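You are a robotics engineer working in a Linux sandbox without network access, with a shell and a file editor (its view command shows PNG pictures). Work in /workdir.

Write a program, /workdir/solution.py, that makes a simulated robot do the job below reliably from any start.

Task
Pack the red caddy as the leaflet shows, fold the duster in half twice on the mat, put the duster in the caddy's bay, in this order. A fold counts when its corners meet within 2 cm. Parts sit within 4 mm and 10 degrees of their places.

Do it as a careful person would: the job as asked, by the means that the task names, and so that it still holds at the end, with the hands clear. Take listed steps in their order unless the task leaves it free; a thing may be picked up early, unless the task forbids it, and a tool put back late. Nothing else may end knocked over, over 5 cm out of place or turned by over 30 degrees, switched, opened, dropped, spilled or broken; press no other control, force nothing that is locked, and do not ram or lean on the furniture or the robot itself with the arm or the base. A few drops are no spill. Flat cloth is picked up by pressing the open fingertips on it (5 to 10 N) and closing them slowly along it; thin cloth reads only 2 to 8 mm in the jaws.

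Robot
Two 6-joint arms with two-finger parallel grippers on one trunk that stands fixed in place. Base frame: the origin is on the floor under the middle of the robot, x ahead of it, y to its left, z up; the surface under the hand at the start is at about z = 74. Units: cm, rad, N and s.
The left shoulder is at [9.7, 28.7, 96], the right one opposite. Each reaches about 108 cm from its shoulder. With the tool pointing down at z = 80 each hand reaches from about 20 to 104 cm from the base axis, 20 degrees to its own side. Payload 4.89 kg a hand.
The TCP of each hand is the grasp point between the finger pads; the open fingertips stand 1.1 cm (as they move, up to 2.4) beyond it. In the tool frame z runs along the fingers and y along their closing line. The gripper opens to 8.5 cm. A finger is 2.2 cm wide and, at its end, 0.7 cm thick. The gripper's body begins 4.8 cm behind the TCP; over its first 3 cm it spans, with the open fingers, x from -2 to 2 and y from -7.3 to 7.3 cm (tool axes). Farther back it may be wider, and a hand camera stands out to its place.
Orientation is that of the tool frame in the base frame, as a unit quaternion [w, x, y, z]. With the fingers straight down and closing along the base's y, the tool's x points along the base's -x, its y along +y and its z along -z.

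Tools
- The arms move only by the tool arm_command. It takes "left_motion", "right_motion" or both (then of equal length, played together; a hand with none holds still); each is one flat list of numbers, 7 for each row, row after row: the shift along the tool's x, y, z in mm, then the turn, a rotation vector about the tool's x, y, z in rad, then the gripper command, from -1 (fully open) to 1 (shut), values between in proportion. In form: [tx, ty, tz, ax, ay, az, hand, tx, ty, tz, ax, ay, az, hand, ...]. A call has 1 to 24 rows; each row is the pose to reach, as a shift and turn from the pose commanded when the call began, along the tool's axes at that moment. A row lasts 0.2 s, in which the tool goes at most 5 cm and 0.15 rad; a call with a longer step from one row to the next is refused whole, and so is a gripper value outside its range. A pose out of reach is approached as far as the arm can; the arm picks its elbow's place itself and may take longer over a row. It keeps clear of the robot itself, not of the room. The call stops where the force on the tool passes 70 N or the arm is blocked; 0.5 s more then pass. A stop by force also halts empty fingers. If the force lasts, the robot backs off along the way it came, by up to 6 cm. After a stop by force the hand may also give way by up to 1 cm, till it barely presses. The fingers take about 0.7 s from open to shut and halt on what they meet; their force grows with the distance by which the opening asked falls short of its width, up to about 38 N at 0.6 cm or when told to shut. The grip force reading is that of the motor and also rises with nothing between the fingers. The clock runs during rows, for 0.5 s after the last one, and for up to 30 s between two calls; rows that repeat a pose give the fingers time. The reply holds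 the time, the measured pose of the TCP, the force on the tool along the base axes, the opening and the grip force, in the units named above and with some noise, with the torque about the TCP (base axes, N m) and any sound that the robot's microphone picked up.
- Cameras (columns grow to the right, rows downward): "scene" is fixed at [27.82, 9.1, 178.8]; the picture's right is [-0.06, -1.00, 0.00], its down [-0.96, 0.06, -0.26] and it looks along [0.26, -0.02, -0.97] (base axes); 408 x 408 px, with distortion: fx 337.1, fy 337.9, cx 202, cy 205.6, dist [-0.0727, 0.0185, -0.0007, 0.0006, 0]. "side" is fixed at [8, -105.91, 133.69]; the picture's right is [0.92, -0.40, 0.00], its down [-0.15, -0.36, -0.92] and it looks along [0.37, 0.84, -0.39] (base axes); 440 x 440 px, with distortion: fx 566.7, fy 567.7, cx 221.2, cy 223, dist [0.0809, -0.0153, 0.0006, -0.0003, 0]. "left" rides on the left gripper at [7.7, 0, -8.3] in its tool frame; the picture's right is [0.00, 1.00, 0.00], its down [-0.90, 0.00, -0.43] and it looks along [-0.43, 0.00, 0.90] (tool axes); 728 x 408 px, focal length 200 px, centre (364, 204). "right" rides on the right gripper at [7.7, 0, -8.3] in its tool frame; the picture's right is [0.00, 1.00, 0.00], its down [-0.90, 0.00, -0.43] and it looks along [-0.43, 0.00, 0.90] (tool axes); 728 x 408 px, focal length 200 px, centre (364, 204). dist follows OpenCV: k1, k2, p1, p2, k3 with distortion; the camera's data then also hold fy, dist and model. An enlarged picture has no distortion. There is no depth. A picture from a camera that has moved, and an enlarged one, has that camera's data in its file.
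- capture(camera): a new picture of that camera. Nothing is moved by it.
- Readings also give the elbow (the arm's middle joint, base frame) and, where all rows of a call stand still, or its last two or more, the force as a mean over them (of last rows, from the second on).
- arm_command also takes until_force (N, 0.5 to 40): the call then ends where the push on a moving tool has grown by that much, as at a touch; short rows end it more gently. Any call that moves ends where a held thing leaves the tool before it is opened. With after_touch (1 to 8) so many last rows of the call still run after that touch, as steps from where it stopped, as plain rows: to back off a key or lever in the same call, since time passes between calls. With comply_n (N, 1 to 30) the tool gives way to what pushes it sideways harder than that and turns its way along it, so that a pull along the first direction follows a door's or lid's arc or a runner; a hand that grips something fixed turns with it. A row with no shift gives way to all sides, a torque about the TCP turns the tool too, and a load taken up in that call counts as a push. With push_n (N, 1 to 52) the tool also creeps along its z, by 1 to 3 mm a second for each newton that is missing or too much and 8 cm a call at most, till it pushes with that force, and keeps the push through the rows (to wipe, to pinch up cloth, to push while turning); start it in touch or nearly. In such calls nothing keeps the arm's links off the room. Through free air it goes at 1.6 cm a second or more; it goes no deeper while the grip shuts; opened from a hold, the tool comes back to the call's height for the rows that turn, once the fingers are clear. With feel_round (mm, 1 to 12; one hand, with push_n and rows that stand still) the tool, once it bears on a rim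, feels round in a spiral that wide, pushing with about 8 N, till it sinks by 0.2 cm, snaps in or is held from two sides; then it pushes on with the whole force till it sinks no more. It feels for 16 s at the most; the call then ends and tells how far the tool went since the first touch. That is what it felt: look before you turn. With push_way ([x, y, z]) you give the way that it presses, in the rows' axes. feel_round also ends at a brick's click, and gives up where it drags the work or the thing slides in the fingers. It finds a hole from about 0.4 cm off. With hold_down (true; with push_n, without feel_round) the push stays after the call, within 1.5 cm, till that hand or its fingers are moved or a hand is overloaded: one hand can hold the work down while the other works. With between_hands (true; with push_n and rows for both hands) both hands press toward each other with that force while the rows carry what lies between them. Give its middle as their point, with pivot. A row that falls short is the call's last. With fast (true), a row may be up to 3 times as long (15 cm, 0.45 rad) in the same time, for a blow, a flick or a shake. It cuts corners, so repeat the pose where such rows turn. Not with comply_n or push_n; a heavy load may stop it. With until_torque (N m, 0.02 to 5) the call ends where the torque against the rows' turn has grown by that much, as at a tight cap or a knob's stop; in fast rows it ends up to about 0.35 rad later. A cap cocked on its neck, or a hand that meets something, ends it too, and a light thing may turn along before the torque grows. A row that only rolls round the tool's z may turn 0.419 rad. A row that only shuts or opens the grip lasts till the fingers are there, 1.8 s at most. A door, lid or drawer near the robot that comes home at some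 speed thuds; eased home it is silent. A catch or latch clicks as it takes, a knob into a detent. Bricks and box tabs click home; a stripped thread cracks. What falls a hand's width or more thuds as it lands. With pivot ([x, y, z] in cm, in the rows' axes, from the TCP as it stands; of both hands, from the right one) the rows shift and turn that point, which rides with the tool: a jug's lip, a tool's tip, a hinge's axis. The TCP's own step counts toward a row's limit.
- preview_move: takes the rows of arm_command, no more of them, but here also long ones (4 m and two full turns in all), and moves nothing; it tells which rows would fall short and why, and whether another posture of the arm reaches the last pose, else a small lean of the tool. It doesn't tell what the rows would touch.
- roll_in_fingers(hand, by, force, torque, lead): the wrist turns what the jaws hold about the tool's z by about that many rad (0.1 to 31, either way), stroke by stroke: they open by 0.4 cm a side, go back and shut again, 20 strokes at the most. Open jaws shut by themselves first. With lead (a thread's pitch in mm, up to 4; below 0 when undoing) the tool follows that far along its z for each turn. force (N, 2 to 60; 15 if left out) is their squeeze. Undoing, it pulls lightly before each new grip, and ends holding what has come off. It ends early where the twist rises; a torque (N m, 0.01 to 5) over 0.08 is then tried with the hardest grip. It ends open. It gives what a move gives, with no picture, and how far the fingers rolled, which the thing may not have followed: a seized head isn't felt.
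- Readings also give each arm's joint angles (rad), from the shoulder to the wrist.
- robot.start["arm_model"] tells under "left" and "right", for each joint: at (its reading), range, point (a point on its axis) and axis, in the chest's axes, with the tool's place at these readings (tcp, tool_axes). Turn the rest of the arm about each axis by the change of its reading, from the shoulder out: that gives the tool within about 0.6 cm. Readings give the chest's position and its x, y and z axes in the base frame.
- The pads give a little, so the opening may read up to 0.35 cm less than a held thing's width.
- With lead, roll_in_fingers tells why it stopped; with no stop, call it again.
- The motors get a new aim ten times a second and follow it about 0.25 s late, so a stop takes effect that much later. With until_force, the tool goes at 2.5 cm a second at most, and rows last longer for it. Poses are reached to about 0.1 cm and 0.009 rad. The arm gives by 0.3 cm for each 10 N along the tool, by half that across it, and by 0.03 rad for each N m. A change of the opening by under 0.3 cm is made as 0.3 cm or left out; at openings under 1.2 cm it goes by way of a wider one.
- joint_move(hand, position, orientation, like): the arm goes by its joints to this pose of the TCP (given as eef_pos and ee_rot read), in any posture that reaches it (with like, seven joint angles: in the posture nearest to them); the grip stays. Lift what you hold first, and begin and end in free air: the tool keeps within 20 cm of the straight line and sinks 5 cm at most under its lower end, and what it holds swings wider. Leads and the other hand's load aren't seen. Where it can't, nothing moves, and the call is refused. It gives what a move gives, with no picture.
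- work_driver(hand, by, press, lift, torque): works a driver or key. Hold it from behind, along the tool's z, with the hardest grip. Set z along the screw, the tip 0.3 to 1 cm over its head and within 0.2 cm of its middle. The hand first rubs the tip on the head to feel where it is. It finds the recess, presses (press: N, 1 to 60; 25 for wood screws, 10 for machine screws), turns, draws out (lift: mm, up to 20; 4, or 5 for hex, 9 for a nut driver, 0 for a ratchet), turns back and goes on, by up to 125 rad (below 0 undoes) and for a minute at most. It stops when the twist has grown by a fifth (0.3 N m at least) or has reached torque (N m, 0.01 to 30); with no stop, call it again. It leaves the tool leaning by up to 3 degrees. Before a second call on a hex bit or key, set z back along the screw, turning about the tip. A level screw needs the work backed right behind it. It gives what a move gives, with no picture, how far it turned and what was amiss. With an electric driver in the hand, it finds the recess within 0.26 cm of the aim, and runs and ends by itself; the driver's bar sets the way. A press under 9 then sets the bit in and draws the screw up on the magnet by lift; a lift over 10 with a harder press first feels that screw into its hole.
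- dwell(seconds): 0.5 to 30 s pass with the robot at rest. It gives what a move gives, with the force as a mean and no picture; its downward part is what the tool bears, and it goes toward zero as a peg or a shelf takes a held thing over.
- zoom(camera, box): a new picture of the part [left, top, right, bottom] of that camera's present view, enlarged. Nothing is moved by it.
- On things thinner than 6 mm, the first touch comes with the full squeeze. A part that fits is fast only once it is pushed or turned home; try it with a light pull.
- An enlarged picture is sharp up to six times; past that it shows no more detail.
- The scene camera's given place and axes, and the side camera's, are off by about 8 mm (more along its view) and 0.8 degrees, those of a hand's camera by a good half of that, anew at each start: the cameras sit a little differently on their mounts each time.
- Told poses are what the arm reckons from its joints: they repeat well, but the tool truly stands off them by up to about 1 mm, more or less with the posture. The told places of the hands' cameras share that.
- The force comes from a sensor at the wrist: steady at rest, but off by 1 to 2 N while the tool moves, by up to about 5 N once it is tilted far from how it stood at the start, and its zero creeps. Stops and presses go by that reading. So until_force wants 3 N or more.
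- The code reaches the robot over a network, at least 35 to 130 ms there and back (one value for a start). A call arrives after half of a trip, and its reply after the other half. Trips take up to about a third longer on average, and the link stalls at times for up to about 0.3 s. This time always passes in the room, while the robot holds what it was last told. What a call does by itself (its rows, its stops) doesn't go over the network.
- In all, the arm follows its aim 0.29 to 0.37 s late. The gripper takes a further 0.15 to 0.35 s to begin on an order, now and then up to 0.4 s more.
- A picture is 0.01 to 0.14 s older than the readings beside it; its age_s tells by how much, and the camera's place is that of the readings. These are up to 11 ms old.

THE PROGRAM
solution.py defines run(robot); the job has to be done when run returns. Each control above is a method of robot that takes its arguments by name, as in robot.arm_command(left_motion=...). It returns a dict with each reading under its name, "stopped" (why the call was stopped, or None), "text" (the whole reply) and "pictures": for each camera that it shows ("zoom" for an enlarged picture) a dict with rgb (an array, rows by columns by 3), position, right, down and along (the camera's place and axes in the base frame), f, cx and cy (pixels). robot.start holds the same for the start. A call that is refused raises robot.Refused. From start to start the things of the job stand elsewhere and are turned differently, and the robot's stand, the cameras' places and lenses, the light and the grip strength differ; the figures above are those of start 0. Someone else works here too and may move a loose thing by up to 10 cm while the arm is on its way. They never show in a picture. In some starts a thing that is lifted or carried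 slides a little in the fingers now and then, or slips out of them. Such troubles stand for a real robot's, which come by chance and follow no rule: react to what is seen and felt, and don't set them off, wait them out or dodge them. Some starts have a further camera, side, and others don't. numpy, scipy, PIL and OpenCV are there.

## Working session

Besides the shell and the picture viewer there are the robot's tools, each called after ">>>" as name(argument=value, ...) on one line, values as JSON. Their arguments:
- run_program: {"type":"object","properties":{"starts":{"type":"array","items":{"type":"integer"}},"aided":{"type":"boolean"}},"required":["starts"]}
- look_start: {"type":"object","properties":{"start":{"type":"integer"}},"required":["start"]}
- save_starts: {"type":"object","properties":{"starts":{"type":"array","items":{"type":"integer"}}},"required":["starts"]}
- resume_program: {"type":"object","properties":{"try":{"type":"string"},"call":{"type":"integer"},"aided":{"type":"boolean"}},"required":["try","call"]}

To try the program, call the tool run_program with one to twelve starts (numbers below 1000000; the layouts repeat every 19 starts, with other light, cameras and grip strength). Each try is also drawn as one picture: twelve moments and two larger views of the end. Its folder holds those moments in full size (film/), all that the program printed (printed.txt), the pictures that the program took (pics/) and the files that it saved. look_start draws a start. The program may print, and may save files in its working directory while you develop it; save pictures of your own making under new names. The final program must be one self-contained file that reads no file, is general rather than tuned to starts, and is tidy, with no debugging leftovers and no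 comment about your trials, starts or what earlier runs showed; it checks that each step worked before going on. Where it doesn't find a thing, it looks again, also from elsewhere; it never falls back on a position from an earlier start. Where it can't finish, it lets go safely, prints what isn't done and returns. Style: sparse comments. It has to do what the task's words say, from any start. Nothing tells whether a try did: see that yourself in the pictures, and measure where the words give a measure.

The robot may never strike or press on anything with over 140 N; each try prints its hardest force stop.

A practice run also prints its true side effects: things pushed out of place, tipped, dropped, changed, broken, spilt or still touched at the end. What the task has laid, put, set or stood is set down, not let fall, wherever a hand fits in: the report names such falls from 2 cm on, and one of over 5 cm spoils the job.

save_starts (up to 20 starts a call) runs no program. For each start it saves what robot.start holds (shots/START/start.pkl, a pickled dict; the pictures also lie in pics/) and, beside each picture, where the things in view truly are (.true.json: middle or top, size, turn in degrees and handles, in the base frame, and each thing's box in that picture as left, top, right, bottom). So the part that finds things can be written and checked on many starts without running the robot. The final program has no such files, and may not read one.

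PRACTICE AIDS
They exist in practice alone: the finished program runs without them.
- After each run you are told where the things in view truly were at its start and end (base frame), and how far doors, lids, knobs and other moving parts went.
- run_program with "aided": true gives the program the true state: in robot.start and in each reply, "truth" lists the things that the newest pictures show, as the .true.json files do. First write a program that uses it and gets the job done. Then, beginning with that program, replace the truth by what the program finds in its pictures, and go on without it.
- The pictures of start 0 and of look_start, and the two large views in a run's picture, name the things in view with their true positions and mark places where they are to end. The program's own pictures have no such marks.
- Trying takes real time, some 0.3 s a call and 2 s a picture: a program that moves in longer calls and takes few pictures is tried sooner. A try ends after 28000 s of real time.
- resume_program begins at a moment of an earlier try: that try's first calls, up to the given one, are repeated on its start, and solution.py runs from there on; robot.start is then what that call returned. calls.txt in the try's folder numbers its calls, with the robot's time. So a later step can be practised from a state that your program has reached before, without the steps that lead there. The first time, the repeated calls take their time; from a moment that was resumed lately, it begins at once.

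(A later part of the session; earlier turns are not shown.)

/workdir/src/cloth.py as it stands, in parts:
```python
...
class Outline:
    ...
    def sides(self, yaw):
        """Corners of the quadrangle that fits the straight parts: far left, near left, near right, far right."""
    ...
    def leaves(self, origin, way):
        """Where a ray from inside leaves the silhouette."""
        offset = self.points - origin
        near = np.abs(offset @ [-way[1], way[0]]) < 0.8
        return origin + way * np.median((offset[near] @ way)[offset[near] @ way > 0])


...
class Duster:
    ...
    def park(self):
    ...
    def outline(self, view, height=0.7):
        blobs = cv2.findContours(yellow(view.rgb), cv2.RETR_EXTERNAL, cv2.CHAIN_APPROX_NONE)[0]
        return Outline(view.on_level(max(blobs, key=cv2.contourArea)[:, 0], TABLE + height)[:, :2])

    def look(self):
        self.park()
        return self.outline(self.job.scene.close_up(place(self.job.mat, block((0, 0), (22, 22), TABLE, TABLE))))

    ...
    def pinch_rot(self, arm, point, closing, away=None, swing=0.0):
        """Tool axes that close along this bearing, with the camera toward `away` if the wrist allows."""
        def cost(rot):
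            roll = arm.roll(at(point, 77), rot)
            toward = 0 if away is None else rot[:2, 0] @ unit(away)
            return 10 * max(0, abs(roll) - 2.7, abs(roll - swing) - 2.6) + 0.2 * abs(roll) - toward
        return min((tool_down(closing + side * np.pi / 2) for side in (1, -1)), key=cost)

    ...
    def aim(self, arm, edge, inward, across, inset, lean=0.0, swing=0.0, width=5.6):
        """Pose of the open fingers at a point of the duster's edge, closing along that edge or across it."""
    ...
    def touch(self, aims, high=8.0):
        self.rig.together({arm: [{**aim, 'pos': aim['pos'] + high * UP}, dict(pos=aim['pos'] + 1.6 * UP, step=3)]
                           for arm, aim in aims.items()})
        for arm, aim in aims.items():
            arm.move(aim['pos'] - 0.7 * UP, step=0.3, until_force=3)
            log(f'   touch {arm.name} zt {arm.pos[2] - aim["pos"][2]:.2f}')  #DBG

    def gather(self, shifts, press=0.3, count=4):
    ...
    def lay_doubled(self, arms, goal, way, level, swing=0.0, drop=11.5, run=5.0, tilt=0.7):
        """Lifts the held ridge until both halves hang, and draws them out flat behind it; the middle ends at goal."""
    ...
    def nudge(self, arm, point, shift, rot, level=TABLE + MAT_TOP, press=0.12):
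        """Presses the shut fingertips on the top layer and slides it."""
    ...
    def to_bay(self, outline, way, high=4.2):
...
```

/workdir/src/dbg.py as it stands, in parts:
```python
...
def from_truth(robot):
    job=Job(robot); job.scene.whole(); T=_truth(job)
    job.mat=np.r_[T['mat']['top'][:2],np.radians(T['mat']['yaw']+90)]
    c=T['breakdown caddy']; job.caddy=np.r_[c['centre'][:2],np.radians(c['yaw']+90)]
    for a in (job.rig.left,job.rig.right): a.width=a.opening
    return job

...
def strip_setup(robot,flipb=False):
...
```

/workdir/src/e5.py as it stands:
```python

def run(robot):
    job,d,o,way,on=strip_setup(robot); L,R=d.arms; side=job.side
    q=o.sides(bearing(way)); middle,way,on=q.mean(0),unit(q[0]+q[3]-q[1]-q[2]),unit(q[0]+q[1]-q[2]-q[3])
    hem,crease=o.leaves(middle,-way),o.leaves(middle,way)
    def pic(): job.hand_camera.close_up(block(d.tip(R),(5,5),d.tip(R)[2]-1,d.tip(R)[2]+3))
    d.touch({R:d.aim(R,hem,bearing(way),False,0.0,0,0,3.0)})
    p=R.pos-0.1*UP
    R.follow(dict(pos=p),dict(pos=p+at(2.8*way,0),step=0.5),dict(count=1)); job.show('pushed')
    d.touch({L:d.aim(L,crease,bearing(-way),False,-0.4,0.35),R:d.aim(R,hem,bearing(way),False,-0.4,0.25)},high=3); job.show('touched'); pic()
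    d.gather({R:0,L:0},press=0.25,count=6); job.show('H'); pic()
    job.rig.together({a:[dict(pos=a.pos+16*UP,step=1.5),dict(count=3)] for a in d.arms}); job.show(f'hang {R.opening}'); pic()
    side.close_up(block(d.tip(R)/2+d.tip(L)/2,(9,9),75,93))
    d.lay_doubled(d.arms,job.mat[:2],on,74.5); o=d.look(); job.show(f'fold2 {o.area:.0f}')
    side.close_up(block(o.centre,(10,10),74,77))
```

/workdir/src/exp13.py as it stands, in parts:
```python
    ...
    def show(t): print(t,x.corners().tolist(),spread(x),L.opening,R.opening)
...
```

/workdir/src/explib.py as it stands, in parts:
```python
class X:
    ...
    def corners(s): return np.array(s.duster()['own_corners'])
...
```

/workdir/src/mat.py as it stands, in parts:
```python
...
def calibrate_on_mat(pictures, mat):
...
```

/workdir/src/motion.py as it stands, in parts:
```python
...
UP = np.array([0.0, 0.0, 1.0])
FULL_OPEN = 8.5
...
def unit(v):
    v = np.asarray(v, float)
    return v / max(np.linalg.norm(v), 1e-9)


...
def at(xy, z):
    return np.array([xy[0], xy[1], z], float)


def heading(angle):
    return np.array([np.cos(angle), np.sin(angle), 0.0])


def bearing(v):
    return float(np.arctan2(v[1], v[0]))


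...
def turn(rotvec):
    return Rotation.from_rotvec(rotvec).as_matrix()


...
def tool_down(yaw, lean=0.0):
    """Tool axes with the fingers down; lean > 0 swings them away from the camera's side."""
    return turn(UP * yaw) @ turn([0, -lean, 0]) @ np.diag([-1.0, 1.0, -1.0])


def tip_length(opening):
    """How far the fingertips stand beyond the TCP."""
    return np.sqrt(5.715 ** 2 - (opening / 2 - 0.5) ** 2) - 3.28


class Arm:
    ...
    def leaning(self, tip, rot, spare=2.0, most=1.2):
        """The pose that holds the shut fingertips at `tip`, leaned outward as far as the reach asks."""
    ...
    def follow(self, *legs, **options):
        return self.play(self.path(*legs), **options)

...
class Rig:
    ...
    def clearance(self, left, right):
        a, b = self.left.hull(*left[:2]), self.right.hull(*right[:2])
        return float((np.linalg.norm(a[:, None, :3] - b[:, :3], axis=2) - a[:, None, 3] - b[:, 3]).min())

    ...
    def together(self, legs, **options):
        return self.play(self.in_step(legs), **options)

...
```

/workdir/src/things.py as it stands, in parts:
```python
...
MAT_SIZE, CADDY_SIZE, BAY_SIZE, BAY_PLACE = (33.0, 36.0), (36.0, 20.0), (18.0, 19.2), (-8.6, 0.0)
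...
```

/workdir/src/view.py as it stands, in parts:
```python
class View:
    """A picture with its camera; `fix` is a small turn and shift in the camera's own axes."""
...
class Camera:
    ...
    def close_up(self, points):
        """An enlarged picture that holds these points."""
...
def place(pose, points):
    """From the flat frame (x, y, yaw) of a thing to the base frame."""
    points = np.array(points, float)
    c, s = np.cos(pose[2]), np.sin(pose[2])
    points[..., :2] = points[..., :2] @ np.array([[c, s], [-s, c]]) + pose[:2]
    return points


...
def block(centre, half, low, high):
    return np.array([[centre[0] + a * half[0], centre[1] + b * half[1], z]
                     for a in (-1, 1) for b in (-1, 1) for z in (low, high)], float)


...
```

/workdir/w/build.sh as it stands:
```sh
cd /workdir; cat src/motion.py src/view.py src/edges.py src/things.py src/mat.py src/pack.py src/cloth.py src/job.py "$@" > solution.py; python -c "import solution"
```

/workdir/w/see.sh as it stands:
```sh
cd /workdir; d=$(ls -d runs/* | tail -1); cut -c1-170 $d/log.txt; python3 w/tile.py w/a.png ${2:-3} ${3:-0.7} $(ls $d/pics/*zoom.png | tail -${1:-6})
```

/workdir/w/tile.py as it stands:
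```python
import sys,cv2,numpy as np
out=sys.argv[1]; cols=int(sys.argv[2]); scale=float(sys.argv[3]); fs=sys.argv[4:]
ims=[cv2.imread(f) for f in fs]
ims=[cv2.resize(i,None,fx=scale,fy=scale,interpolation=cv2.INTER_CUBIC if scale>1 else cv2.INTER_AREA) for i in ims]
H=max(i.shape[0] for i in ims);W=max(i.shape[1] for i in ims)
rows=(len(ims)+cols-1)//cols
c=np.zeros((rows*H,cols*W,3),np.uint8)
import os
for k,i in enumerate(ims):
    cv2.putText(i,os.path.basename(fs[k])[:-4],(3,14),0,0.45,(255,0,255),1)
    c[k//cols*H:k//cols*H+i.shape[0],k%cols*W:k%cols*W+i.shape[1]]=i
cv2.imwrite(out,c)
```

```bash
cd /workdir; sh w/see.sh 6
```

```text
start t231 Ba(-13.8,5.7,0.2) Bb(13.9,5.8,0.1) Ta(-14.3,6.2,0.4) Tb(12.8,6.0,0.4) [0.7, 1.1]
   touch right zt 0.31
pushed t239 Ba(-13.8,5.7,0.2) Bb(13.9,5.8,0.1) Ta(-13.4,6.3,0.4) Tb(11.7,5.3,0.3) [0.7, 2.3]
   touch left zt 0.18
   touch right zt 0.05
touched t249 Ba(-13.8,5.7,0.1) Bb(13.9,5.8,0.1) Ta(-13.6,6.2,0.4) Tb(12.0,5.4,0.4) [0.6, 1.9]
   gather [('right', 0.31, np.float64(5.8)), ('left', 0.29, np.float64(5.7))] 257.5
H t258 Ba(-12.5,6.3,0.2) Bb(11.9,5.7,0.1) Ta(-12.4,6.6,0.4) Tb(10.5,5.2,0.3) [0.4, 1.5]
hang 0.31 t261 Ba(-1.8,5.2,3.5) Bb(1.4,5.1,3.9) Ta(-4.0,6.0,4.7) Tb(1.0,5.2,6.2) 5.6
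   laid [0.29, 0.31] t268 Ba(7.6,5.7,0.1) Bb(7.4,5.6,0.4) Ta(6.4,6.3,0.1) Tb(5.6,5.6,0.8) 2.1
fold2 202 t274 Ba(7.6,5.7,0.1) Bb(7.4,5.6,0.4) Ta(6.4,6.3,0.1) Tb(5.6,5.6,0.8) 2.1
```

View /workdir/w/a.png

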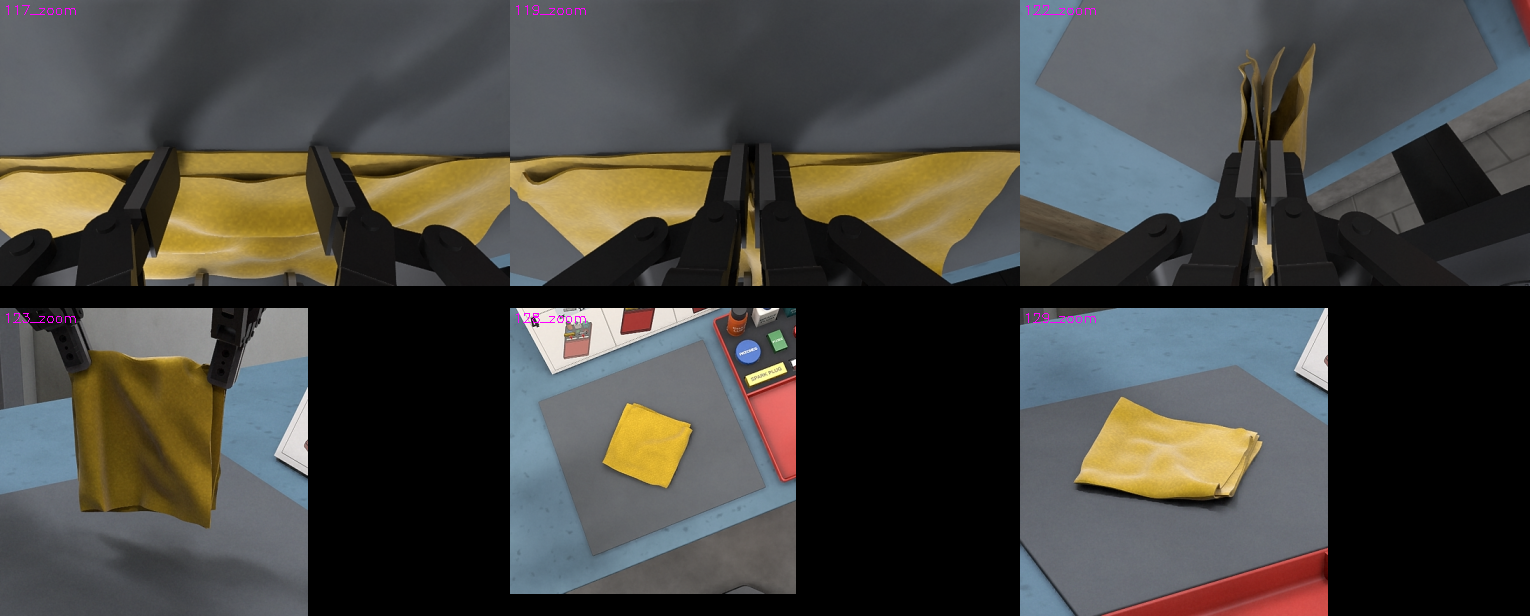

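```bash
cd /workdir; sed -i 's/at(2.8\*way,0)/at(4.3*way,0)/; s/R:d.aim(R,hem,bearing(way),False,-0.4,0.25)/R:d.aim(R,hem,bearing(way),False,-0.7,0.3)/' src/e5.py; sh w/build.sh src/dbg.py src/e5.py
```

```text
(no output)
```

>>> resume_program(try="018_start7", call=74, aided=true)

```text
start 7: the program ran to its end; ended at 274 s after 25 calls; force stops 0; side effects: none; picture: runs/038_start7/film.png
truly, at the start (base frame, cm): breakdown caddy middle [61.5, -28.5, 75.3], turned -90.0 degrees; chain lube can middle [71.0, -8.5, 79.4], turned -90.0 degrees; brake fluid bottle middle [71.0, 13.5, 78.4], turned -90.0 degrees; bulb carton middle [71.0, 2.5, 77.3], turned -90.0 degrees; patch tin middle [60.5, 2.5, 75.7], turned -90.0 degrees; fuse carton middle [50.5, -8.5, 75.6], turned -90.0 degrees; tape roll middle [60.5, 13.5, 75.4], turned -90.0 degrees; spark plug carton middle [60.5, -8.5, 75.6], turned -90.0 degrees; box spanner middle [50.5, 7.5, 75.5], turned -90.0 degrees; duster middle [77.4, 34.6, 76.0], its own corners [[70.3, 40.4, 75.8], [75.2, 34.4, 74.3], [72.9, 29.0, 74.1], [83.1, 41.6, 74.1]], 24% lying open; mat top [60.5, 2.5, 74.5], turned -90.0 degrees; caddy's bay top [52.9, -28.5, 74.3], turned -90.0 degrees; rubber mat middle [60.5, 2.5, 74.2], turned -90.0 degrees
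truly, at the end (base frame, cm): breakdown caddy middle [61.5, -28.5, 75.3], turned -90.0 degrees; chain lube can middle [76.0, -22.3, 80.3], turned -90.0 degrees; brake fluid bottle middle [76.1, -28.5, 79.3], turned -90.0 degrees; bulb carton middle [76.2, -34.7, 78.2], turned -90.0 degrees; patch tin middle [70.0, -22.3, 76.6], turned -91.0 degrees; fuse carton middle [70.0, -28.7, 76.5], turned -90.0 degrees; tape roll middle [70.1, -34.8, 76.3], turned -90.0 degrees; spark plug carton middle [64.4, -23.9, 76.5], turned -90.0 degrees; box spanner middle [64.5, -33.4, 76.9], turned -90.0 degrees; duster middle [60.2, 6.0, 75.9], its own corners [[69.3, 9.6, 74.7], [68.1, 6.4, 74.6], [62.4, 8.0, 75.5], [66.5, 8.7, 74.6]], 23% lying open; mat top [60.5, 2.5, 74.5], turned -90.0 degrees; caddy's bay top [52.9, -28.5, 74.3], turned -90.0 degrees
```

```bash
cd /workdir; sh w/see.sh 6
```

```text
start t231 Ba(-13.8,5.7,0.2) Bb(13.9,5.8,0.1) Ta(-14.3,6.2,0.4) Tb(12.8,6.0,0.4) [0.7, 1.1]
   touch right zt 0.31
pushed t240 Ba(-13.8,5.7,0.2) Bb(13.9,5.8,0.1) Ta(-12.6,6.4,0.4) Tb(10.5,5.2,0.3) [1.4, 3.4]
   touch left zt 0.19
   touch right zt 0.00
touched t250 Ba(-13.8,5.7,0.2) Bb(13.9,5.8,0.1) Ta(-12.9,6.4,0.4) Tb(10.7,5.2,0.2) [1.1, 3.2]
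   gather [('right', 0.0, np.float64(7.2)), ('left', 0.23, np.float64(6.9))] 257.6
H t258 Ba(-13.7,5.5,0.4) Bb(13.6,4.3,0.1) Ta(-13.4,5.4,0.5) Tb(10.8,4.2,0.2) [0.4, 2.8]
hang 0.0 t259 Ba(-13.6,5.2,0.2) Bb(13.7,4.2,0.1) Ta(-13.2,5.2,0.4) Tb(11.0,4.1,0.2) [0.4, 2.7]
   laid [0.23, 0.0] t268 Ba(8.6,-0.1,0.1) Bb(11.2,1.3,0.2) Ta(5.2,-2.5,1.1) Tb(8.0,2.6,0.1) 7.1
fold2 172 t273 Ba(8.6,-0.1,0.1) Bb(11.2,1.2,0.2) Ta(5.2,-2.5,1.0) Tb(8.1,2.6,0.1) 7.1
```

View /workdir/w/a.png

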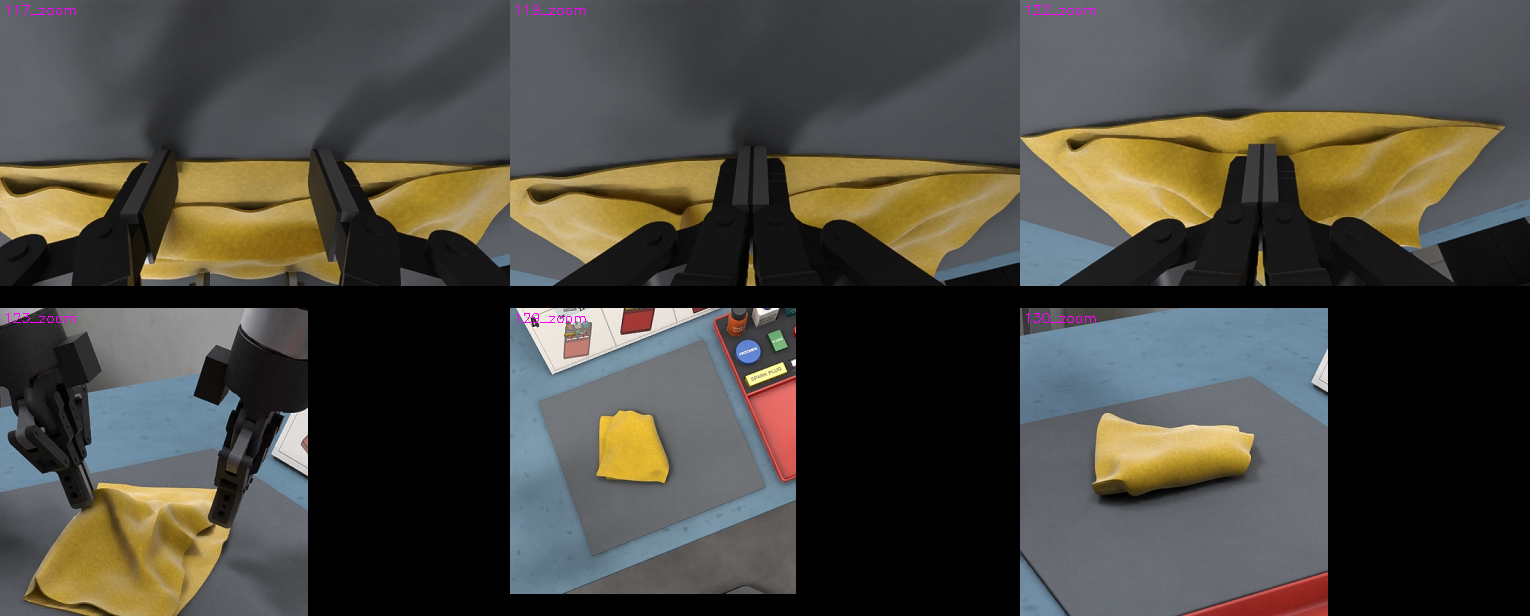

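```bash
cd /workdir; sed -i 's/R:d.aim(R,hem,bearing(way),False,-0.7,0.3)/R:d.aim(R,hem,bearing(way),False,0.3,0.3)/; s/False,-0.4,0.35)/False,0.2,0.35)/' src/e5.py; sh w/build.sh src/dbg.py src/e5.py
```

```text
(no output)
```

>>> resume_program(try="018_start7", call=74, aided=true)

```text
start 7: the program ran to its end; ended at 276 s after 25 calls; force stops 0; side effects: none; picture: runs/039_start7/film.png
truly, at the start (base frame, cm): breakdown caddy middle [61.5, -28.5, 75.3], turned -90.0 degrees; chain lube can middle [71.0, -8.5, 79.4], turned -90.0 degrees; brake fluid bottle middle [71.0, 13.5, 78.4], turned -90.0 degrees; bulb carton middle [71.0, 2.5, 77.3], turned -90.0 degrees; patch tin middle [60.5, 2.5, 75.7], turned -90.0 degrees; fuse carton middle [50.5, -8.5, 75.6], turned -90.0 degrees; tape roll middle [60.5, 13.5, 75.4], turned -90.0 degrees; spark plug carton middle [60.5, -8.5, 75.6], turned -90.0 degrees; box spanner middle [50.5, 7.5, 75.5], turned -90.0 degrees; duster middle [77.4, 34.6, 76.0], its own corners [[70.3, 40.4, 75.8], [75.2, 34.4, 74.3], [72.9, 29.0, 74.1], [83.1, 41.6, 74.1]], 24% lying open; mat top [60.5, 2.5, 74.5], turned -90.0 degrees; caddy's bay top [52.9, -28.5, 74.3], turned -90.0 degrees; rubber mat middle [60.5, 2.5, 74.2], turned -90.0 degrees
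truly, at the end (base frame, cm): breakdown caddy middle [61.5, -28.5, 75.3], turned -90.0 degrees; chain lube can middle [76.0, -22.3, 80.3], turned -90.0 degrees; brake fluid bottle middle [76.1, -28.5, 79.3], turned -90.0 degrees; bulb carton middle [76.2, -34.7, 78.2], turned -90.0 degrees; patch tin middle [70.0, -22.3, 76.6], turned -91.0 degrees; fuse carton middle [70.0, -28.7, 76.5], turned -90.0 degrees; tape roll middle [70.1, -34.8, 76.3], turned -90.0 degrees; spark plug carton middle [64.4, -23.9, 76.5], turned -90.0 degrees; box spanner middle [64.5, -33.4, 76.9], turned -90.0 degrees; duster middle [59.0, 2.7, 75.7], its own corners [[68.6, 3.2, 74.8], [66.9, 2.7, 75.0], [62.4, 1.2, 74.6], [68.3, 3.3, 74.6]], 23% lying open; mat top [60.5, 2.5, 74.5], turned -90.0 degrees; caddy's bay top [52.9, -28.5, 74.3], turned -90.0 degrees
```

```bash
cd /workdir; sh w/see.sh 6
```

```text
start t231 Ba(-13.8,5.7,0.2) Bb(13.9,5.8,0.1) Ta(-14.3,6.2,0.4) Tb(12.8,6.0,0.4) [0.7, 1.1]
   touch right zt 0.31
pushed t240 Ba(-13.8,5.7,0.2) Bb(13.9,5.8,0.1) Ta(-12.6,6.4,0.4) Tb(10.5,5.2,0.3) [1.4, 3.4]
   touch left zt 0.20
   touch right zt 0.14
touched t249 Ba(-13.8,5.7,0.2) Bb(13.9,5.8,0.1) Ta(-12.9,6.4,0.4) Tb(10.7,5.2,0.2) [1.1, 3.2]
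   gather [('right', 0.29, np.float64(3.8)), ('left', 0.23, np.float64(2.9))] 258.6
H t259 Ba(-11.0,6.7,0.3) Bb(11.0,6.9,0.4) Ta(-10.4,6.6,0.5) Tb(8.7,6.0,0.3) [0.6, 2.4]
hang 0.29 t262 Ba(-1.8,5.2,4.9) Bb(1.3,5.3,5.1) Ta(-7.1,2.8,6.7) Tb(4.7,3.0,7.5) 11.8
   laid [0.23, 0.29] t270 Ba(6.2,5.0,0.1) Bb(6.4,5.4,0.3) Ta(0.5,2.2,0.1) Tb(4.8,4.4,0.4) 6.7
fold2 169 t275 Ba(6.1,4.9,0.1) Bb(6.2,5.2,0.3) Ta(0.4,2.3,0.1) Tb(4.7,4.4,0.5) 6.5
```

View /workdir/w/a.png

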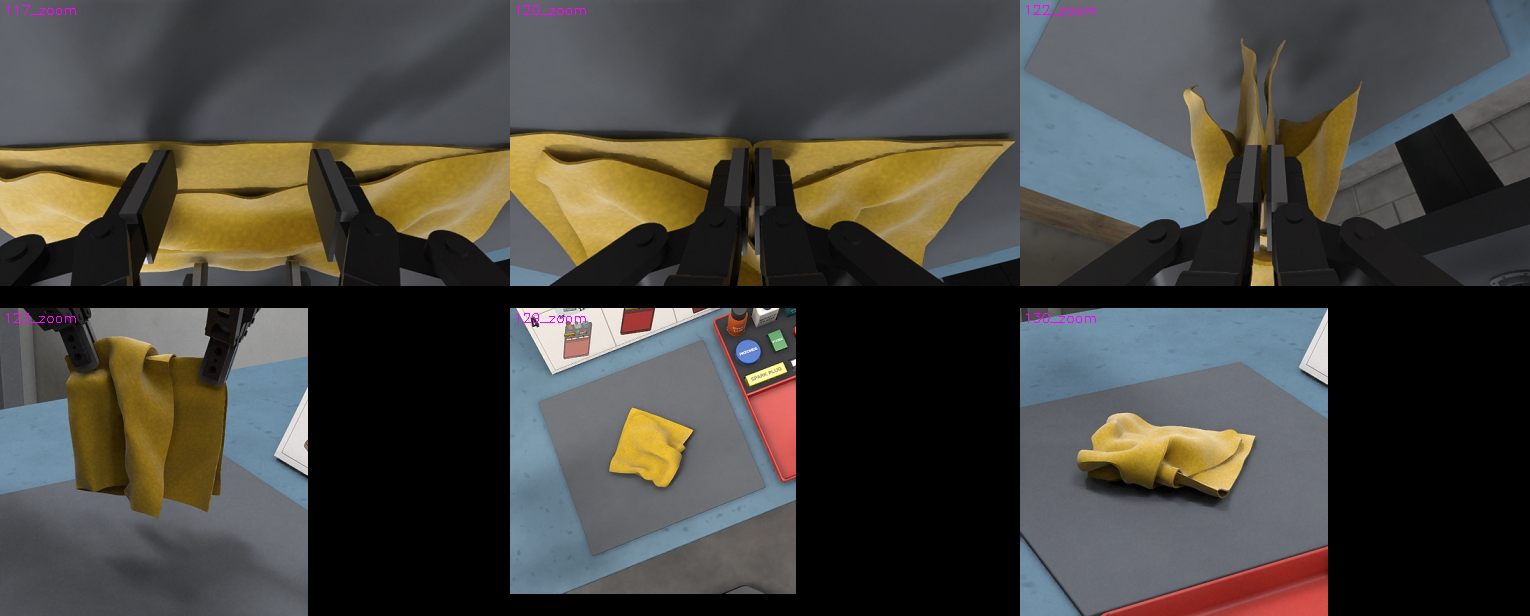

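```bash
cd /workdir; cat > src/e6.py <<'EOF'

def run(robot):
    job,d,o,way,on=strip_setup(robot); L,R=d.arms; side=job.side
    q=o.sides(bearing(way)); middle,way,on=q.mean(0),unit(q[0]+q[3]-q[1]-q[2]),unit(q[0]+q[1]-q[2]-q[3])
    def pic(): job.hand_camera.close_up(block(d.tip(R),(5,5),d.tip(R)[2]-1,d.tip(R)[2]+3))
    def sp(): side.close_up(block(middle,(11,11),74,84))
    aims={}
    for arm,s in ((L,1),(R,-1)):
        edge=o.leaves(middle+s*5.0*way,on)
        rot=d.pinch_rot(arm,edge,bearing(on),s*way)
        rot=turn(np.cross(UP,at(on,0))*0.04)@turn(np.cross(UP,at(s*way,0))*LEAN)@rot
        tip=at(edge-(INNER-WIDTH/2)*on,74.5+1.1*abs(rot[2,0]))
        aims[arm]=dict(pos=tip-rot[:,2]*tip_length(WIDTH),rot=rot,width=WIDTH)
    print(job.rig.clearance(*[(aims[a]['pos'],aims[a]['rot']) for a in d.arms]))
    d.touch(aims); pic()
    d.gather({a:at(-SHIFT*on,0) for a in d.arms},press=0.25,count=8); job.show('H'); pic()
    tips={a:d.tip(a)[:2] for a in d.arms}; rots={a:a.rot for a in d.arms}
    def stage(s,h,tilt): return {a:dict(**a.leaning(at(tips[a]+on*(s-(tips[a]-middle)@on),74.5+h),turn(np.cross(UP,at(-on,0))*tilt)@rots[a],1.0),step=1.5) for a in d.arms}
    def go(*st): job.rig.together({a:[stage(*s)[a] for s in st] for a in d.arms})
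    go((7.5,4,0),(3,7.5,0.1),(-2,7.5,0.3)); job.show('up'); sp()
    go((-6.5,4.5,0.5),(END,1.8,TILT)); job.show('down'); sp()
    job.rig.together({a:[dict(width=5.0,count=3),dict(count=2)] for a in d.arms}); job.show('open'); pic()
    job.rig.together({a:[dict(pos=a.pos-5*a.rot[:,2],step=1.5),dict(pos=a.pos-5*a.rot[:,2]+5*UP)] for a in d.arms})
    o=d.look(); job.show(f'fold2 {o.area:.0f}'); sp()
INNER,WIDTH,SHIFT,LEAN,END,TILT=4.6,5.6,2.4,0.15,-8.8,0.5
EOF
sh w/build.sh src/dbg.py src/e6.py
```

```text
(no output)
```

>>> resume_program(try="018_start7", call=74, aided=true)

```text
start 7: the program ran to its end; ended at 255 s after 24 calls; force stops 0; side effects: none; picture: runs/040_start7/film.png
truly, at the start (base frame, cm): breakdown caddy middle [61.5, -28.5, 75.3], turned -90.0 degrees; chain lube can middle [71.0, -8.5, 79.4], turned -90.0 degrees; brake fluid bottle middle [71.0, 13.5, 78.4], turned -90.0 degrees; bulb carton middle [71.0, 2.5, 77.3], turned -90.0 degrees; patch tin middle [60.5, 2.5, 75.7], turned -90.0 degrees; fuse carton middle [50.5, -8.5, 75.6], turned -90.0 degrees; tape roll middle [60.5, 13.5, 75.4], turned -90.0 degrees; spark plug carton middle [60.5, -8.5, 75.6], turned -90.0 degrees; box spanner middle [50.5, 7.5, 75.5], turned -90.0 degrees; duster middle [77.4, 34.6, 76.0], its own corners [[70.3, 40.4, 75.8], [75.2, 34.4, 74.3], [72.9, 29.0, 74.1], [83.1, 41.6, 74.1]], 24% lying open; mat top [60.5, 2.5, 74.5], turned -90.0 degrees; caddy's bay top [52.9, -28.5, 74.3], turned -90.0 degrees; rubber mat middle [60.5, 2.5, 74.2], turned -90.0 degrees
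truly, at the end (base frame, cm): breakdown caddy middle [61.5, -28.5, 75.3], turned -90.0 degrees; chain lube can middle [76.0, -22.3, 80.3], turned -90.0 degrees; brake fluid bottle middle [76.1, -28.5, 79.3], turned -90.0 degrees; bulb carton middle [76.2, -34.7, 78.2], turned -90.0 degrees; patch tin middle [70.0, -22.3, 76.6], turned -91.0 degrees; fuse carton middle [70.0, -28.7, 76.5], turned -90.0 degrees; tape roll middle [70.1, -34.8, 76.3], turned -90.0 degrees; spark plug carton middle [64.4, -23.9, 76.5], turned -90.0 degrees; box spanner middle [64.5, -33.4, 76.9], turned -90.0 degrees; duster middle [64.1, 7.3, 75.3], its own corners [[74.2, 8.4, 74.6], [73.4, 7.1, 74.7], [71.0, 6.6, 76.5], [56.6, 5.8, 76.8]], 27% lying open; mat top [60.5, 2.5, 74.5], turned -90.0 degrees; caddy's bay top [52.9, -28.5, 74.3], turned -90.0 degrees; rubber mat middle [60.5, 2.5, 74.2], turned -90.0 degrees; leaflet middle [91.4, -4.9, 87.3], turned -89.0 degrees
4.483363952949848
```

```bash
cd /workdir; sh w/see.sh 7 4 0.6
```

```text
start t231 Ba(-13.8,5.7,0.2) Bb(13.9,5.8,0.1) Ta(-14.3,6.2,0.4) Tb(12.8,6.0,0.4) [0.7, 1.1]
   touch left zt 0.15
   touch right zt 0.14
   gather [('left', 0.83, np.float64(4.0)), ('right', 0.75, np.float64(5.1))] 244.9
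H t245 Ba(-13.5,4.9,0.2) Bb(13.8,5.6,0.1) Ta(-10.0,4.9,0.8) Tb(12.2,5.9,0.3) [1.6, 3.6]
up t248 Ba(-4.0,-3.0,0.9) Bb(13.8,5.6,0.1) Ta(2.0,4.2,7.7) Tb(12.2,5.9,0.3) [1.6, 11.6]
down t250 Ba(-0.7,-4.8,2.5) Bb(13.8,5.6,0.1) Ta(8.8,4.0,1.9) Tb(12.2,5.9,0.4) [1.6, 4.1]
open t253 Ba(-0.7,-4.9,2.3) Bb(13.9,5.5,0.1) Ta(10.3,4.7,2.0) Tb(12.4,5.9,0.1) [1.5, 3.0]
PARK None rce: 0.1
right_joint angles: [0.469, 1.363, 0.0, 0.082, 1.054, 1.581, -1.881]
right_elbow: [42.81, -22.5, 104.81]
right hand out of reach, approached as far as the arm can: row 1 (row 1: joint 3 at its end (1 is at the shoulder); short by 2.2 cm and 0.0 rad)
left joints allow a turn about the tool's z of: [2.269, -3.665]
right joints allow a turn about the tool's z of: [4.887, -1.047]
chest position: [0.0, 0.01, 95.99]
chest axes: [[1.0, 0.0, 0.0001], [0.0, 1.0, 0.0001], [-0.0001, -0.0001, 1.0]]
fold2 193 t255 Ba(-0.4,-5.1,2.3) Bb(13.9,5.5,0.1) Ta(10.3,4.5,2.0) Tb(12.4,5.9,0.2) [1.5, 3.0]
```

View /workdir/w/a.png

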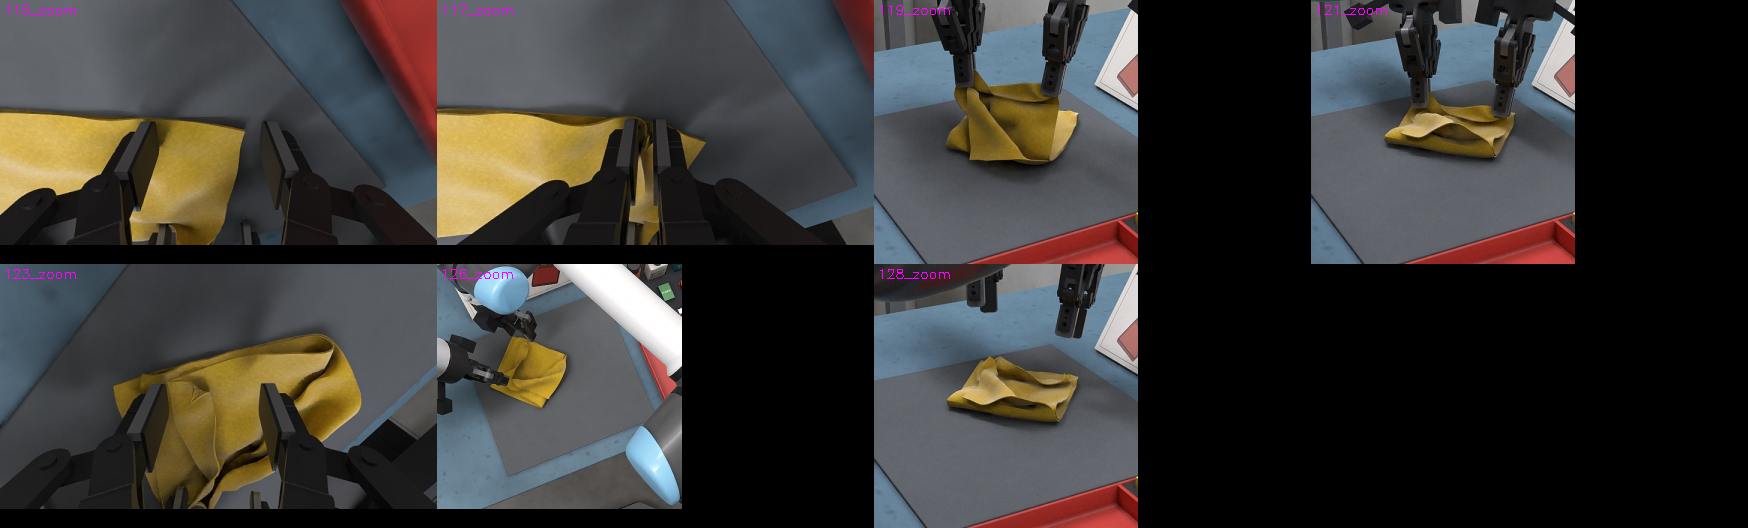

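```bash
cd /workdir; cat > src/e5.py <<'EOF'

def run(robot):
    job,d,o,way,on=strip_setup(robot); L,R=d.arms; side=job.side
    q=o.sides(bearing(way)); middle,way,on=q.mean(0),unit(q[0]+q[3]-q[1]-q[2]),unit(q[0]+q[1]-q[2]-q[3])
    hem,crease=o.leaves(middle,-way),o.leaves(middle,way)
    def pic(): v=job.hand_camera.close_up(block(d.tip(R),(5,5),d.tip(R)[2]-1,d.tip(R)[2]+3)); job.keep('p',v)
    d.touch({R:d.aim(R,hem,bearing(way),False,0.0,0,0,PW)})
    p=R.pos-0.1*UP
    R.follow(dict(pos=p),dict(pos=p+at(PUSH*way+SIDE*on,0),step=0.5),dict(count=1))
    d.touch({L:d.aim(L,crease,bearing(-way),False,0.2,0.35,0,WIDTH),R:d.aim(R,hem,bearing(way),False,INSET,LEAN,0,WIDTH)},high=3); job.show('touched'); pic()
    d.gather({R:0,L:0},press=0.25,count=6); job.show('H')
    job.rig.together({a:[dict(pos=a.pos+16*UP,step=1.5),dict(count=3)] for a in d.arms}); job.show(f'hang {R.opening} {d.tip(R)[2]-74.5:.1f}'); pic()
    d.lay_doubled(d.arms,job.mat[:2],on,74.5); o=d.look(); job.show(f'fold2 {o.area:.0f}')
    side.close_up(block(o.centre,(10,10),74,77))
PW,PUSH,SIDE,INSET,LEAN,WIDTH=3.0,2.8,0,0.6,0.3,5.6
EOF
sh w/build.sh src/dbg.py src/e5.py
```

```text
(no output)
```

>>> resume_program(try="018_start7", call=74, aided=true)

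```text
start 7: the program ran to its end; ended at 271 s after 23 calls; force stops 0; side effects: none; picture: runs/041_start7/film.png
truly, at the start (base frame, cm): breakdown caddy middle [61.5, -28.5, 75.3], turned -90.0 degrees; chain lube can middle [71.0, -8.5, 79.4], turned -90.0 degrees; brake fluid bottle middle [71.0, 13.5, 78.4], turned -90.0 degrees; bulb carton middle [71.0, 2.5, 77.3], turned -90.0 degrees; patch tin middle [60.5, 2.5, 75.7], turned -90.0 degrees; fuse carton middle [50.5, -8.5, 75.6], turned -90.0 degrees; tape roll middle [60.5, 13.5, 75.4], turned -90.0 degrees; spark plug carton middle [60.5, -8.5, 75.6], turned -90.0 degrees; box spanner middle [50.5, 7.5, 75.5], turned -90.0 degrees; duster middle [77.4, 34.6, 76.0], its own corners [[70.3, 40.4, 75.8], [75.2, 34.4, 74.3], [72.9, 29.0, 74.1], [83.1, 41.6, 74.1]], 24% lying open; mat top [60.5, 2.5, 74.5], turned -90.0 degrees; caddy's bay top [52.9, -28.5, 74.3], turned -90.0 degrees; rubber mat middle [60.5, 2.5, 74.2], turned -90.0 degrees
truly, at the end (base frame, cm): breakdown caddy middle [61.5, -28.5, 75.3], turned -90.0 degrees; chain lube can middle [76.0, -22.3, 80.3], turned -90.0 degrees; brake fluid bottle middle [76.1, -28.5, 79.3], turned -90.0 degrees; bulb carton middle [76.2, -34.7, 78.2], turned -90.0 degrees; patch tin middle [70.0, -22.3, 76.6], turned -91.0 degrees; fuse carton middle [70.0, -28.7, 76.5], turned -90.0 degrees; tape roll middle [70.1, -34.8, 76.3], turned -90.0 degrees; spark plug carton middle [64.4, -23.9, 76.5], turned -90.0 degrees; box spanner middle [64.5, -33.4, 76.9], turned -90.0 degrees; duster middle [60.0, 2.6, 75.3], its own corners [[69.9, 2.2, 74.6], [68.1, 1.7, 74.9], [67.9, 4.0, 74.6], [69.0, 3.4, 74.6]], 26%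 lying open; mat top [60.5, 2.5, 74.5], turned -90.0 degrees; caddy's bay top [52.9, -28.5, 74.3], turned -90.0 degrees
```

```bash
cd /workdir; sed -i 's/^PW,PUSH.*/PW,PUSH,SIDE,INSET,LEAN,WIDTH=5.6,2.2,0,0.55,0.5,4.2/' src/e5.py; sh w/build.sh src/dbg.py src/e5.py
```

```text
(no output)
```

>>> resume_program(try="018_start7", call=74, aided=true)

```text
start 7: the program ran to its end; ended at 284 s after 23 calls; force stops 0; side effects: none; picture: runs/042_start7/film.png
truly, at the start (base frame, cm): breakdown caddy middle [61.5, -28.5, 75.3], turned -90.0 degrees; chain lube can middle [71.0, -8.5, 79.4], turned -90.0 degrees; brake fluid bottle middle [71.0, 13.5, 78.4], turned -90.0 degrees; bulb carton middle [71.0, 2.5, 77.3], turned -90.0 degrees; patch tin middle [60.5, 2.5, 75.7], turned -90.0 degrees; fuse carton middle [50.5, -8.5, 75.6], turned -90.0 degrees; tape roll middle [60.5, 13.5, 75.4], turned -90.0 degrees; spark plug carton middle [60.5, -8.5, 75.6], turned -90.0 degrees; box spanner middle [50.5, 7.5, 75.5], turned -90.0 degrees; duster middle [77.4, 34.6, 76.0], its own corners [[70.3, 40.4, 75.8], [75.2, 34.4, 74.3], [72.9, 29.0, 74.1], [83.1, 41.6, 74.1]], 24% lying open; mat top [60.5, 2.5, 74.5], turned -90.0 degrees; caddy's bay top [52.9, -28.5, 74.3], turned -90.0 degrees; rubber mat middle [60.5, 2.5, 74.2], turned -90.0 degrees
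truly, at the end (base frame, cm): breakdown caddy middle [61.5, -28.5, 75.3], turned -90.0 degrees; chain lube can middle [76.0, -22.3, 80.3], turned -90.0 degrees; brake fluid bottle middle [76.1, -28.5, 79.3], turned -90.0 degrees; bulb carton middle [76.2, -34.7, 78.2], turned -90.0 degrees; patch tin middle [70.0, -22.3, 76.6], turned -91.0 degrees; fuse carton middle [70.0, -28.7, 76.5], turned -90.0 degrees; tape roll middle [70.1, -34.8, 76.3], turned -90.0 degrees; spark plug carton middle [64.4, -23.9, 76.5], turned -90.0 degrees; box spanner middle [64.5, -33.4, 76.9], turned -90.0 degrees; duster middle [60.5, 3.2, 75.5], its own corners [[70.1, 3.9, 74.7], [68.8, 4.0, 75.3], [67.8, 3.9, 75.0], [69.6, 3.8, 74.6]], 26% lying open; mat top [60.5, 2.5, 74.5], turned -90.0 degrees; caddy's bay top [52.9, -28.5, 74.3], turned -90.0 degrees
```

```bash
cd /workdir; grep -hv "laid\|start" runs/041*/log.txt runs/042*/log.txt; python3 w/tile.py w/a.png 4 0.6 $(ls runs/041*/pics/*zoom.png | tail -4) $(ls runs/042*/pics/*zoom.png | tail -4)
```

```text
   touch right zt 0.30
   touch left zt 0.22
   touch right zt 0.14
touched t249 Ba(-13.8,5.7,0.2) Bb(13.9,5.8,0.1) Ta(-13.4,6.4,0.4) Tb(11.9,5.4,0.4) [0.8, 2.0]
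   gather [('right', 0.31, np.float64(6.1)), ('left', 0.23, np.float64(6.5))] 254.9
H t255 Ba(-11.1,6.4,0.2) Bb(10.9,6.9,0.3) Ta(-11.4,6.0,0.3) Tb(9.3,5.7,0.3) [0.5, 2.0]
hang 0.31 16.2 t258 Ba(-2.3,5.7,4.9) Bb(1.3,6.0,5.1) Ta(-4.1,4.4,5.3) Tb(1.1,4.8,6.7) 5.7
fold2 195 t271 Ba(6.6,5.4,0.1) Bb(6.4,6.9,0.1) Ta(6.3,4.2,0.1) Tb(4.8,5.9,0.4) 2.7
   touch right zt 0.34
   touch left zt 0.18
   touch right zt 0.18
touched t248 Ba(-13.8,5.7,0.1) Bb(13.9,5.8,0.1) Ta(-13.7,6.2,0.4) Tb(12.1,5.3,0.4) [0.6, 1.9]
   gather [('right', 0.29, np.float64(3.1)), ('left', 0.81, np.float64(6.4))] 266.7
H t267 Ba(-12.3,6.1,0.2) Bb(12.5,5.9,0.1) Ta(-12.4,5.7,0.4) Tb(11.0,5.2,0.3) [0.4, 1.7]
hang 0.29 16.5 t270 Ba(-1.9,5.3,3.5) Bb(2.0,6.1,3.8) Ta(-4.2,4.9,4.7) Tb(1.4,4.9,5.1) 6.3
fold2 193 t283 Ba(7.4,5.5,0.1) Bb(7.8,5.8,0.2) Ta(6.2,4.2,0.5) Tb(6.9,4.8,0.8) 2.3
```

View /workdir/w/a.png

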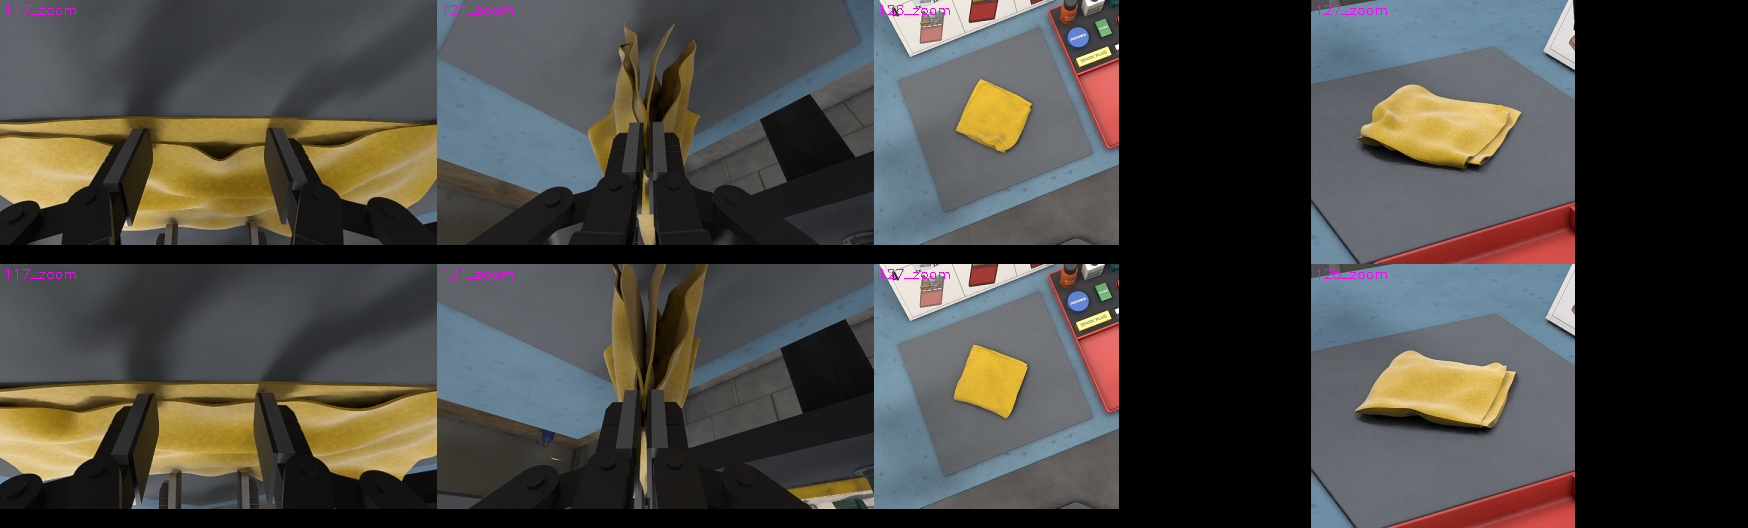

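```bash
cd /workdir; tail -2 runs/037_start7/calls.txt; cat >> src/dbg.py <<'EOF'
def stack_setup(robot,names={0:'Bb',1:'Tb',2:'Ta',3:'Ba'}):
    job=from_truth(robot); d=Duster(job); job.side=Camera(job.rig,'side')
    v=job.scene.close_up(place(job.mat,block((0,0),(22,22),74,76))); job.scene.fix=calibrate_on_mat([v.picture],job.mat)
    way=heading(job.mat[2]+0.75*np.pi)[:2]; on=np.array([-way[1],way[0]])
    job.ix={n:i for i,n in names.items()}
    job.frame=(job.mat[:2],-on,-way,names); job.show('start')
    return job,d,d.outline(View(v.picture,job.scene.fix)),way,on
EOF
cat > src/e7.py <<'EOF'

def run(robot):
    job,d,o,way,on=stack_setup(robot); L,R=d.arms
    def P(s,t): return job.mat[:2]-s*on-t*way
    def peek():
        p=job.corners().mean(0); yaw=bearing(way+on)
        R.follow(dict(pos=at(R.pos,max(R.pos[2],84))),dict(pos=at(p,80.5),rot=tool_down(yaw),width=FULL_OPEN),dict(count=2))
        job.keep('peek',job.hand_camera.close_up(block(p,(4,4),74.5,75)))
    peek()
    for to in (6.4,5.6):
        d.nudge(R,P(9.2,4.6),on*(9.2-0.7-to),tool_down(bearing(way)),press=0.1); job.show('pushed'); peek()
    d.nudge(R,job.corners()[job.ix['Tb'],:2]+1.5*way+1.5*on,-0.7*on,tool_down(bearing(way))); job.show('pulled'); peek()
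    o=d.look(); job.side.close_up(block(o.centre,(10,10),74,77))
    d.to_bay(o,on); d.park(); job.scene.close_up(block(place(job.caddy,BAY_PLACE),(12,12),74,76))
    job.frame=(place(job.caddy,BAY_PLACE),heading(job.caddy[2]+np.pi/2)[:2],heading(job.caddy[2])[:2],job.frame[3]); job.show('bay')
EOF
sh w/build.sh src/dbg.py src/e7.py
```

```text
98 274.0 s zoom
99 274.1 s zoom
```

>>> resume_program(try="037_start7", call=99, aided=true)

```text
start 7: the program ran to its end; ended at 339 s after 37 calls; force stops 0; side effects: none; picture: runs/043_start7/film.png
truly, at the start (base frame, cm): breakdown caddy middle [61.5, -28.5, 75.3], turned -90.0 degrees; chain lube can middle [71.0, -8.5, 79.4], turned -90.0 degrees; brake fluid bottle middle [71.0, 13.5, 78.4], turned -90.0 degrees; bulb carton middle [71.0, 2.5, 77.3], turned -90.0 degrees; patch tin middle [60.5, 2.5, 75.7], turned -90.0 degrees; fuse carton middle [50.5, -8.5, 75.6], turned -90.0 degrees; tape roll middle [60.5, 13.5, 75.4], turned -90.0 degrees; spark plug carton middle [60.5, -8.5, 75.6], turned -90.0 degrees; box spanner middle [50.5, 7.5, 75.5], turned -90.0 degrees; duster middle [77.4, 34.6, 76.0], its own corners [[70.3, 40.4, 75.8], [75.2, 34.4, 74.3], [72.9, 29.0, 74.1], [83.1, 41.6, 74.1]], 24% lying open; mat top [60.5, 2.5, 74.5], turned -90.0 degrees; caddy's bay top [52.9, -28.5, 74.3], turned -90.0 degrees; rubber mat middle [60.5, 2.5, 74.2], turned -90.0 degrees
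truly, at the end (base frame, cm): breakdown caddy middle [61.5, -28.5, 75.3], turned -90.0 degrees; chain lube can middle [76.0, -22.3, 80.3], turned -90.0 degrees; brake fluid bottle middle [76.1, -28.5, 79.3], turned -90.0 degrees; bulb carton middle [76.2, -34.7, 78.2], turned -90.0 degrees; patch tin middle [70.0, -22.3, 76.6], turned -91.0 degrees; fuse carton middle [70.0, -28.7, 76.5], turned -90.0 degrees; tape roll middle [70.1, -34.8, 76.3], turned -90.0 degrees; spark plug carton middle [64.4, -23.9, 76.5], turned -90.0 degrees; box spanner middle [64.5, -33.4, 76.9], turned -90.0 degrees; duster middle [53.2, -31.1, 75.4], its own corners [[59.5, -24.5, 74.6], [59.5, -25.9, 75.0], [59.9, -25.4, 74.5], [59.4, -25.2, 74.6]], 23% lying open; mat top [60.5, 2.5, 74.5], turned -90.0 degrees; caddy's bay top [52.9, -28.5, 74.3], turned -90.0 degrees
```

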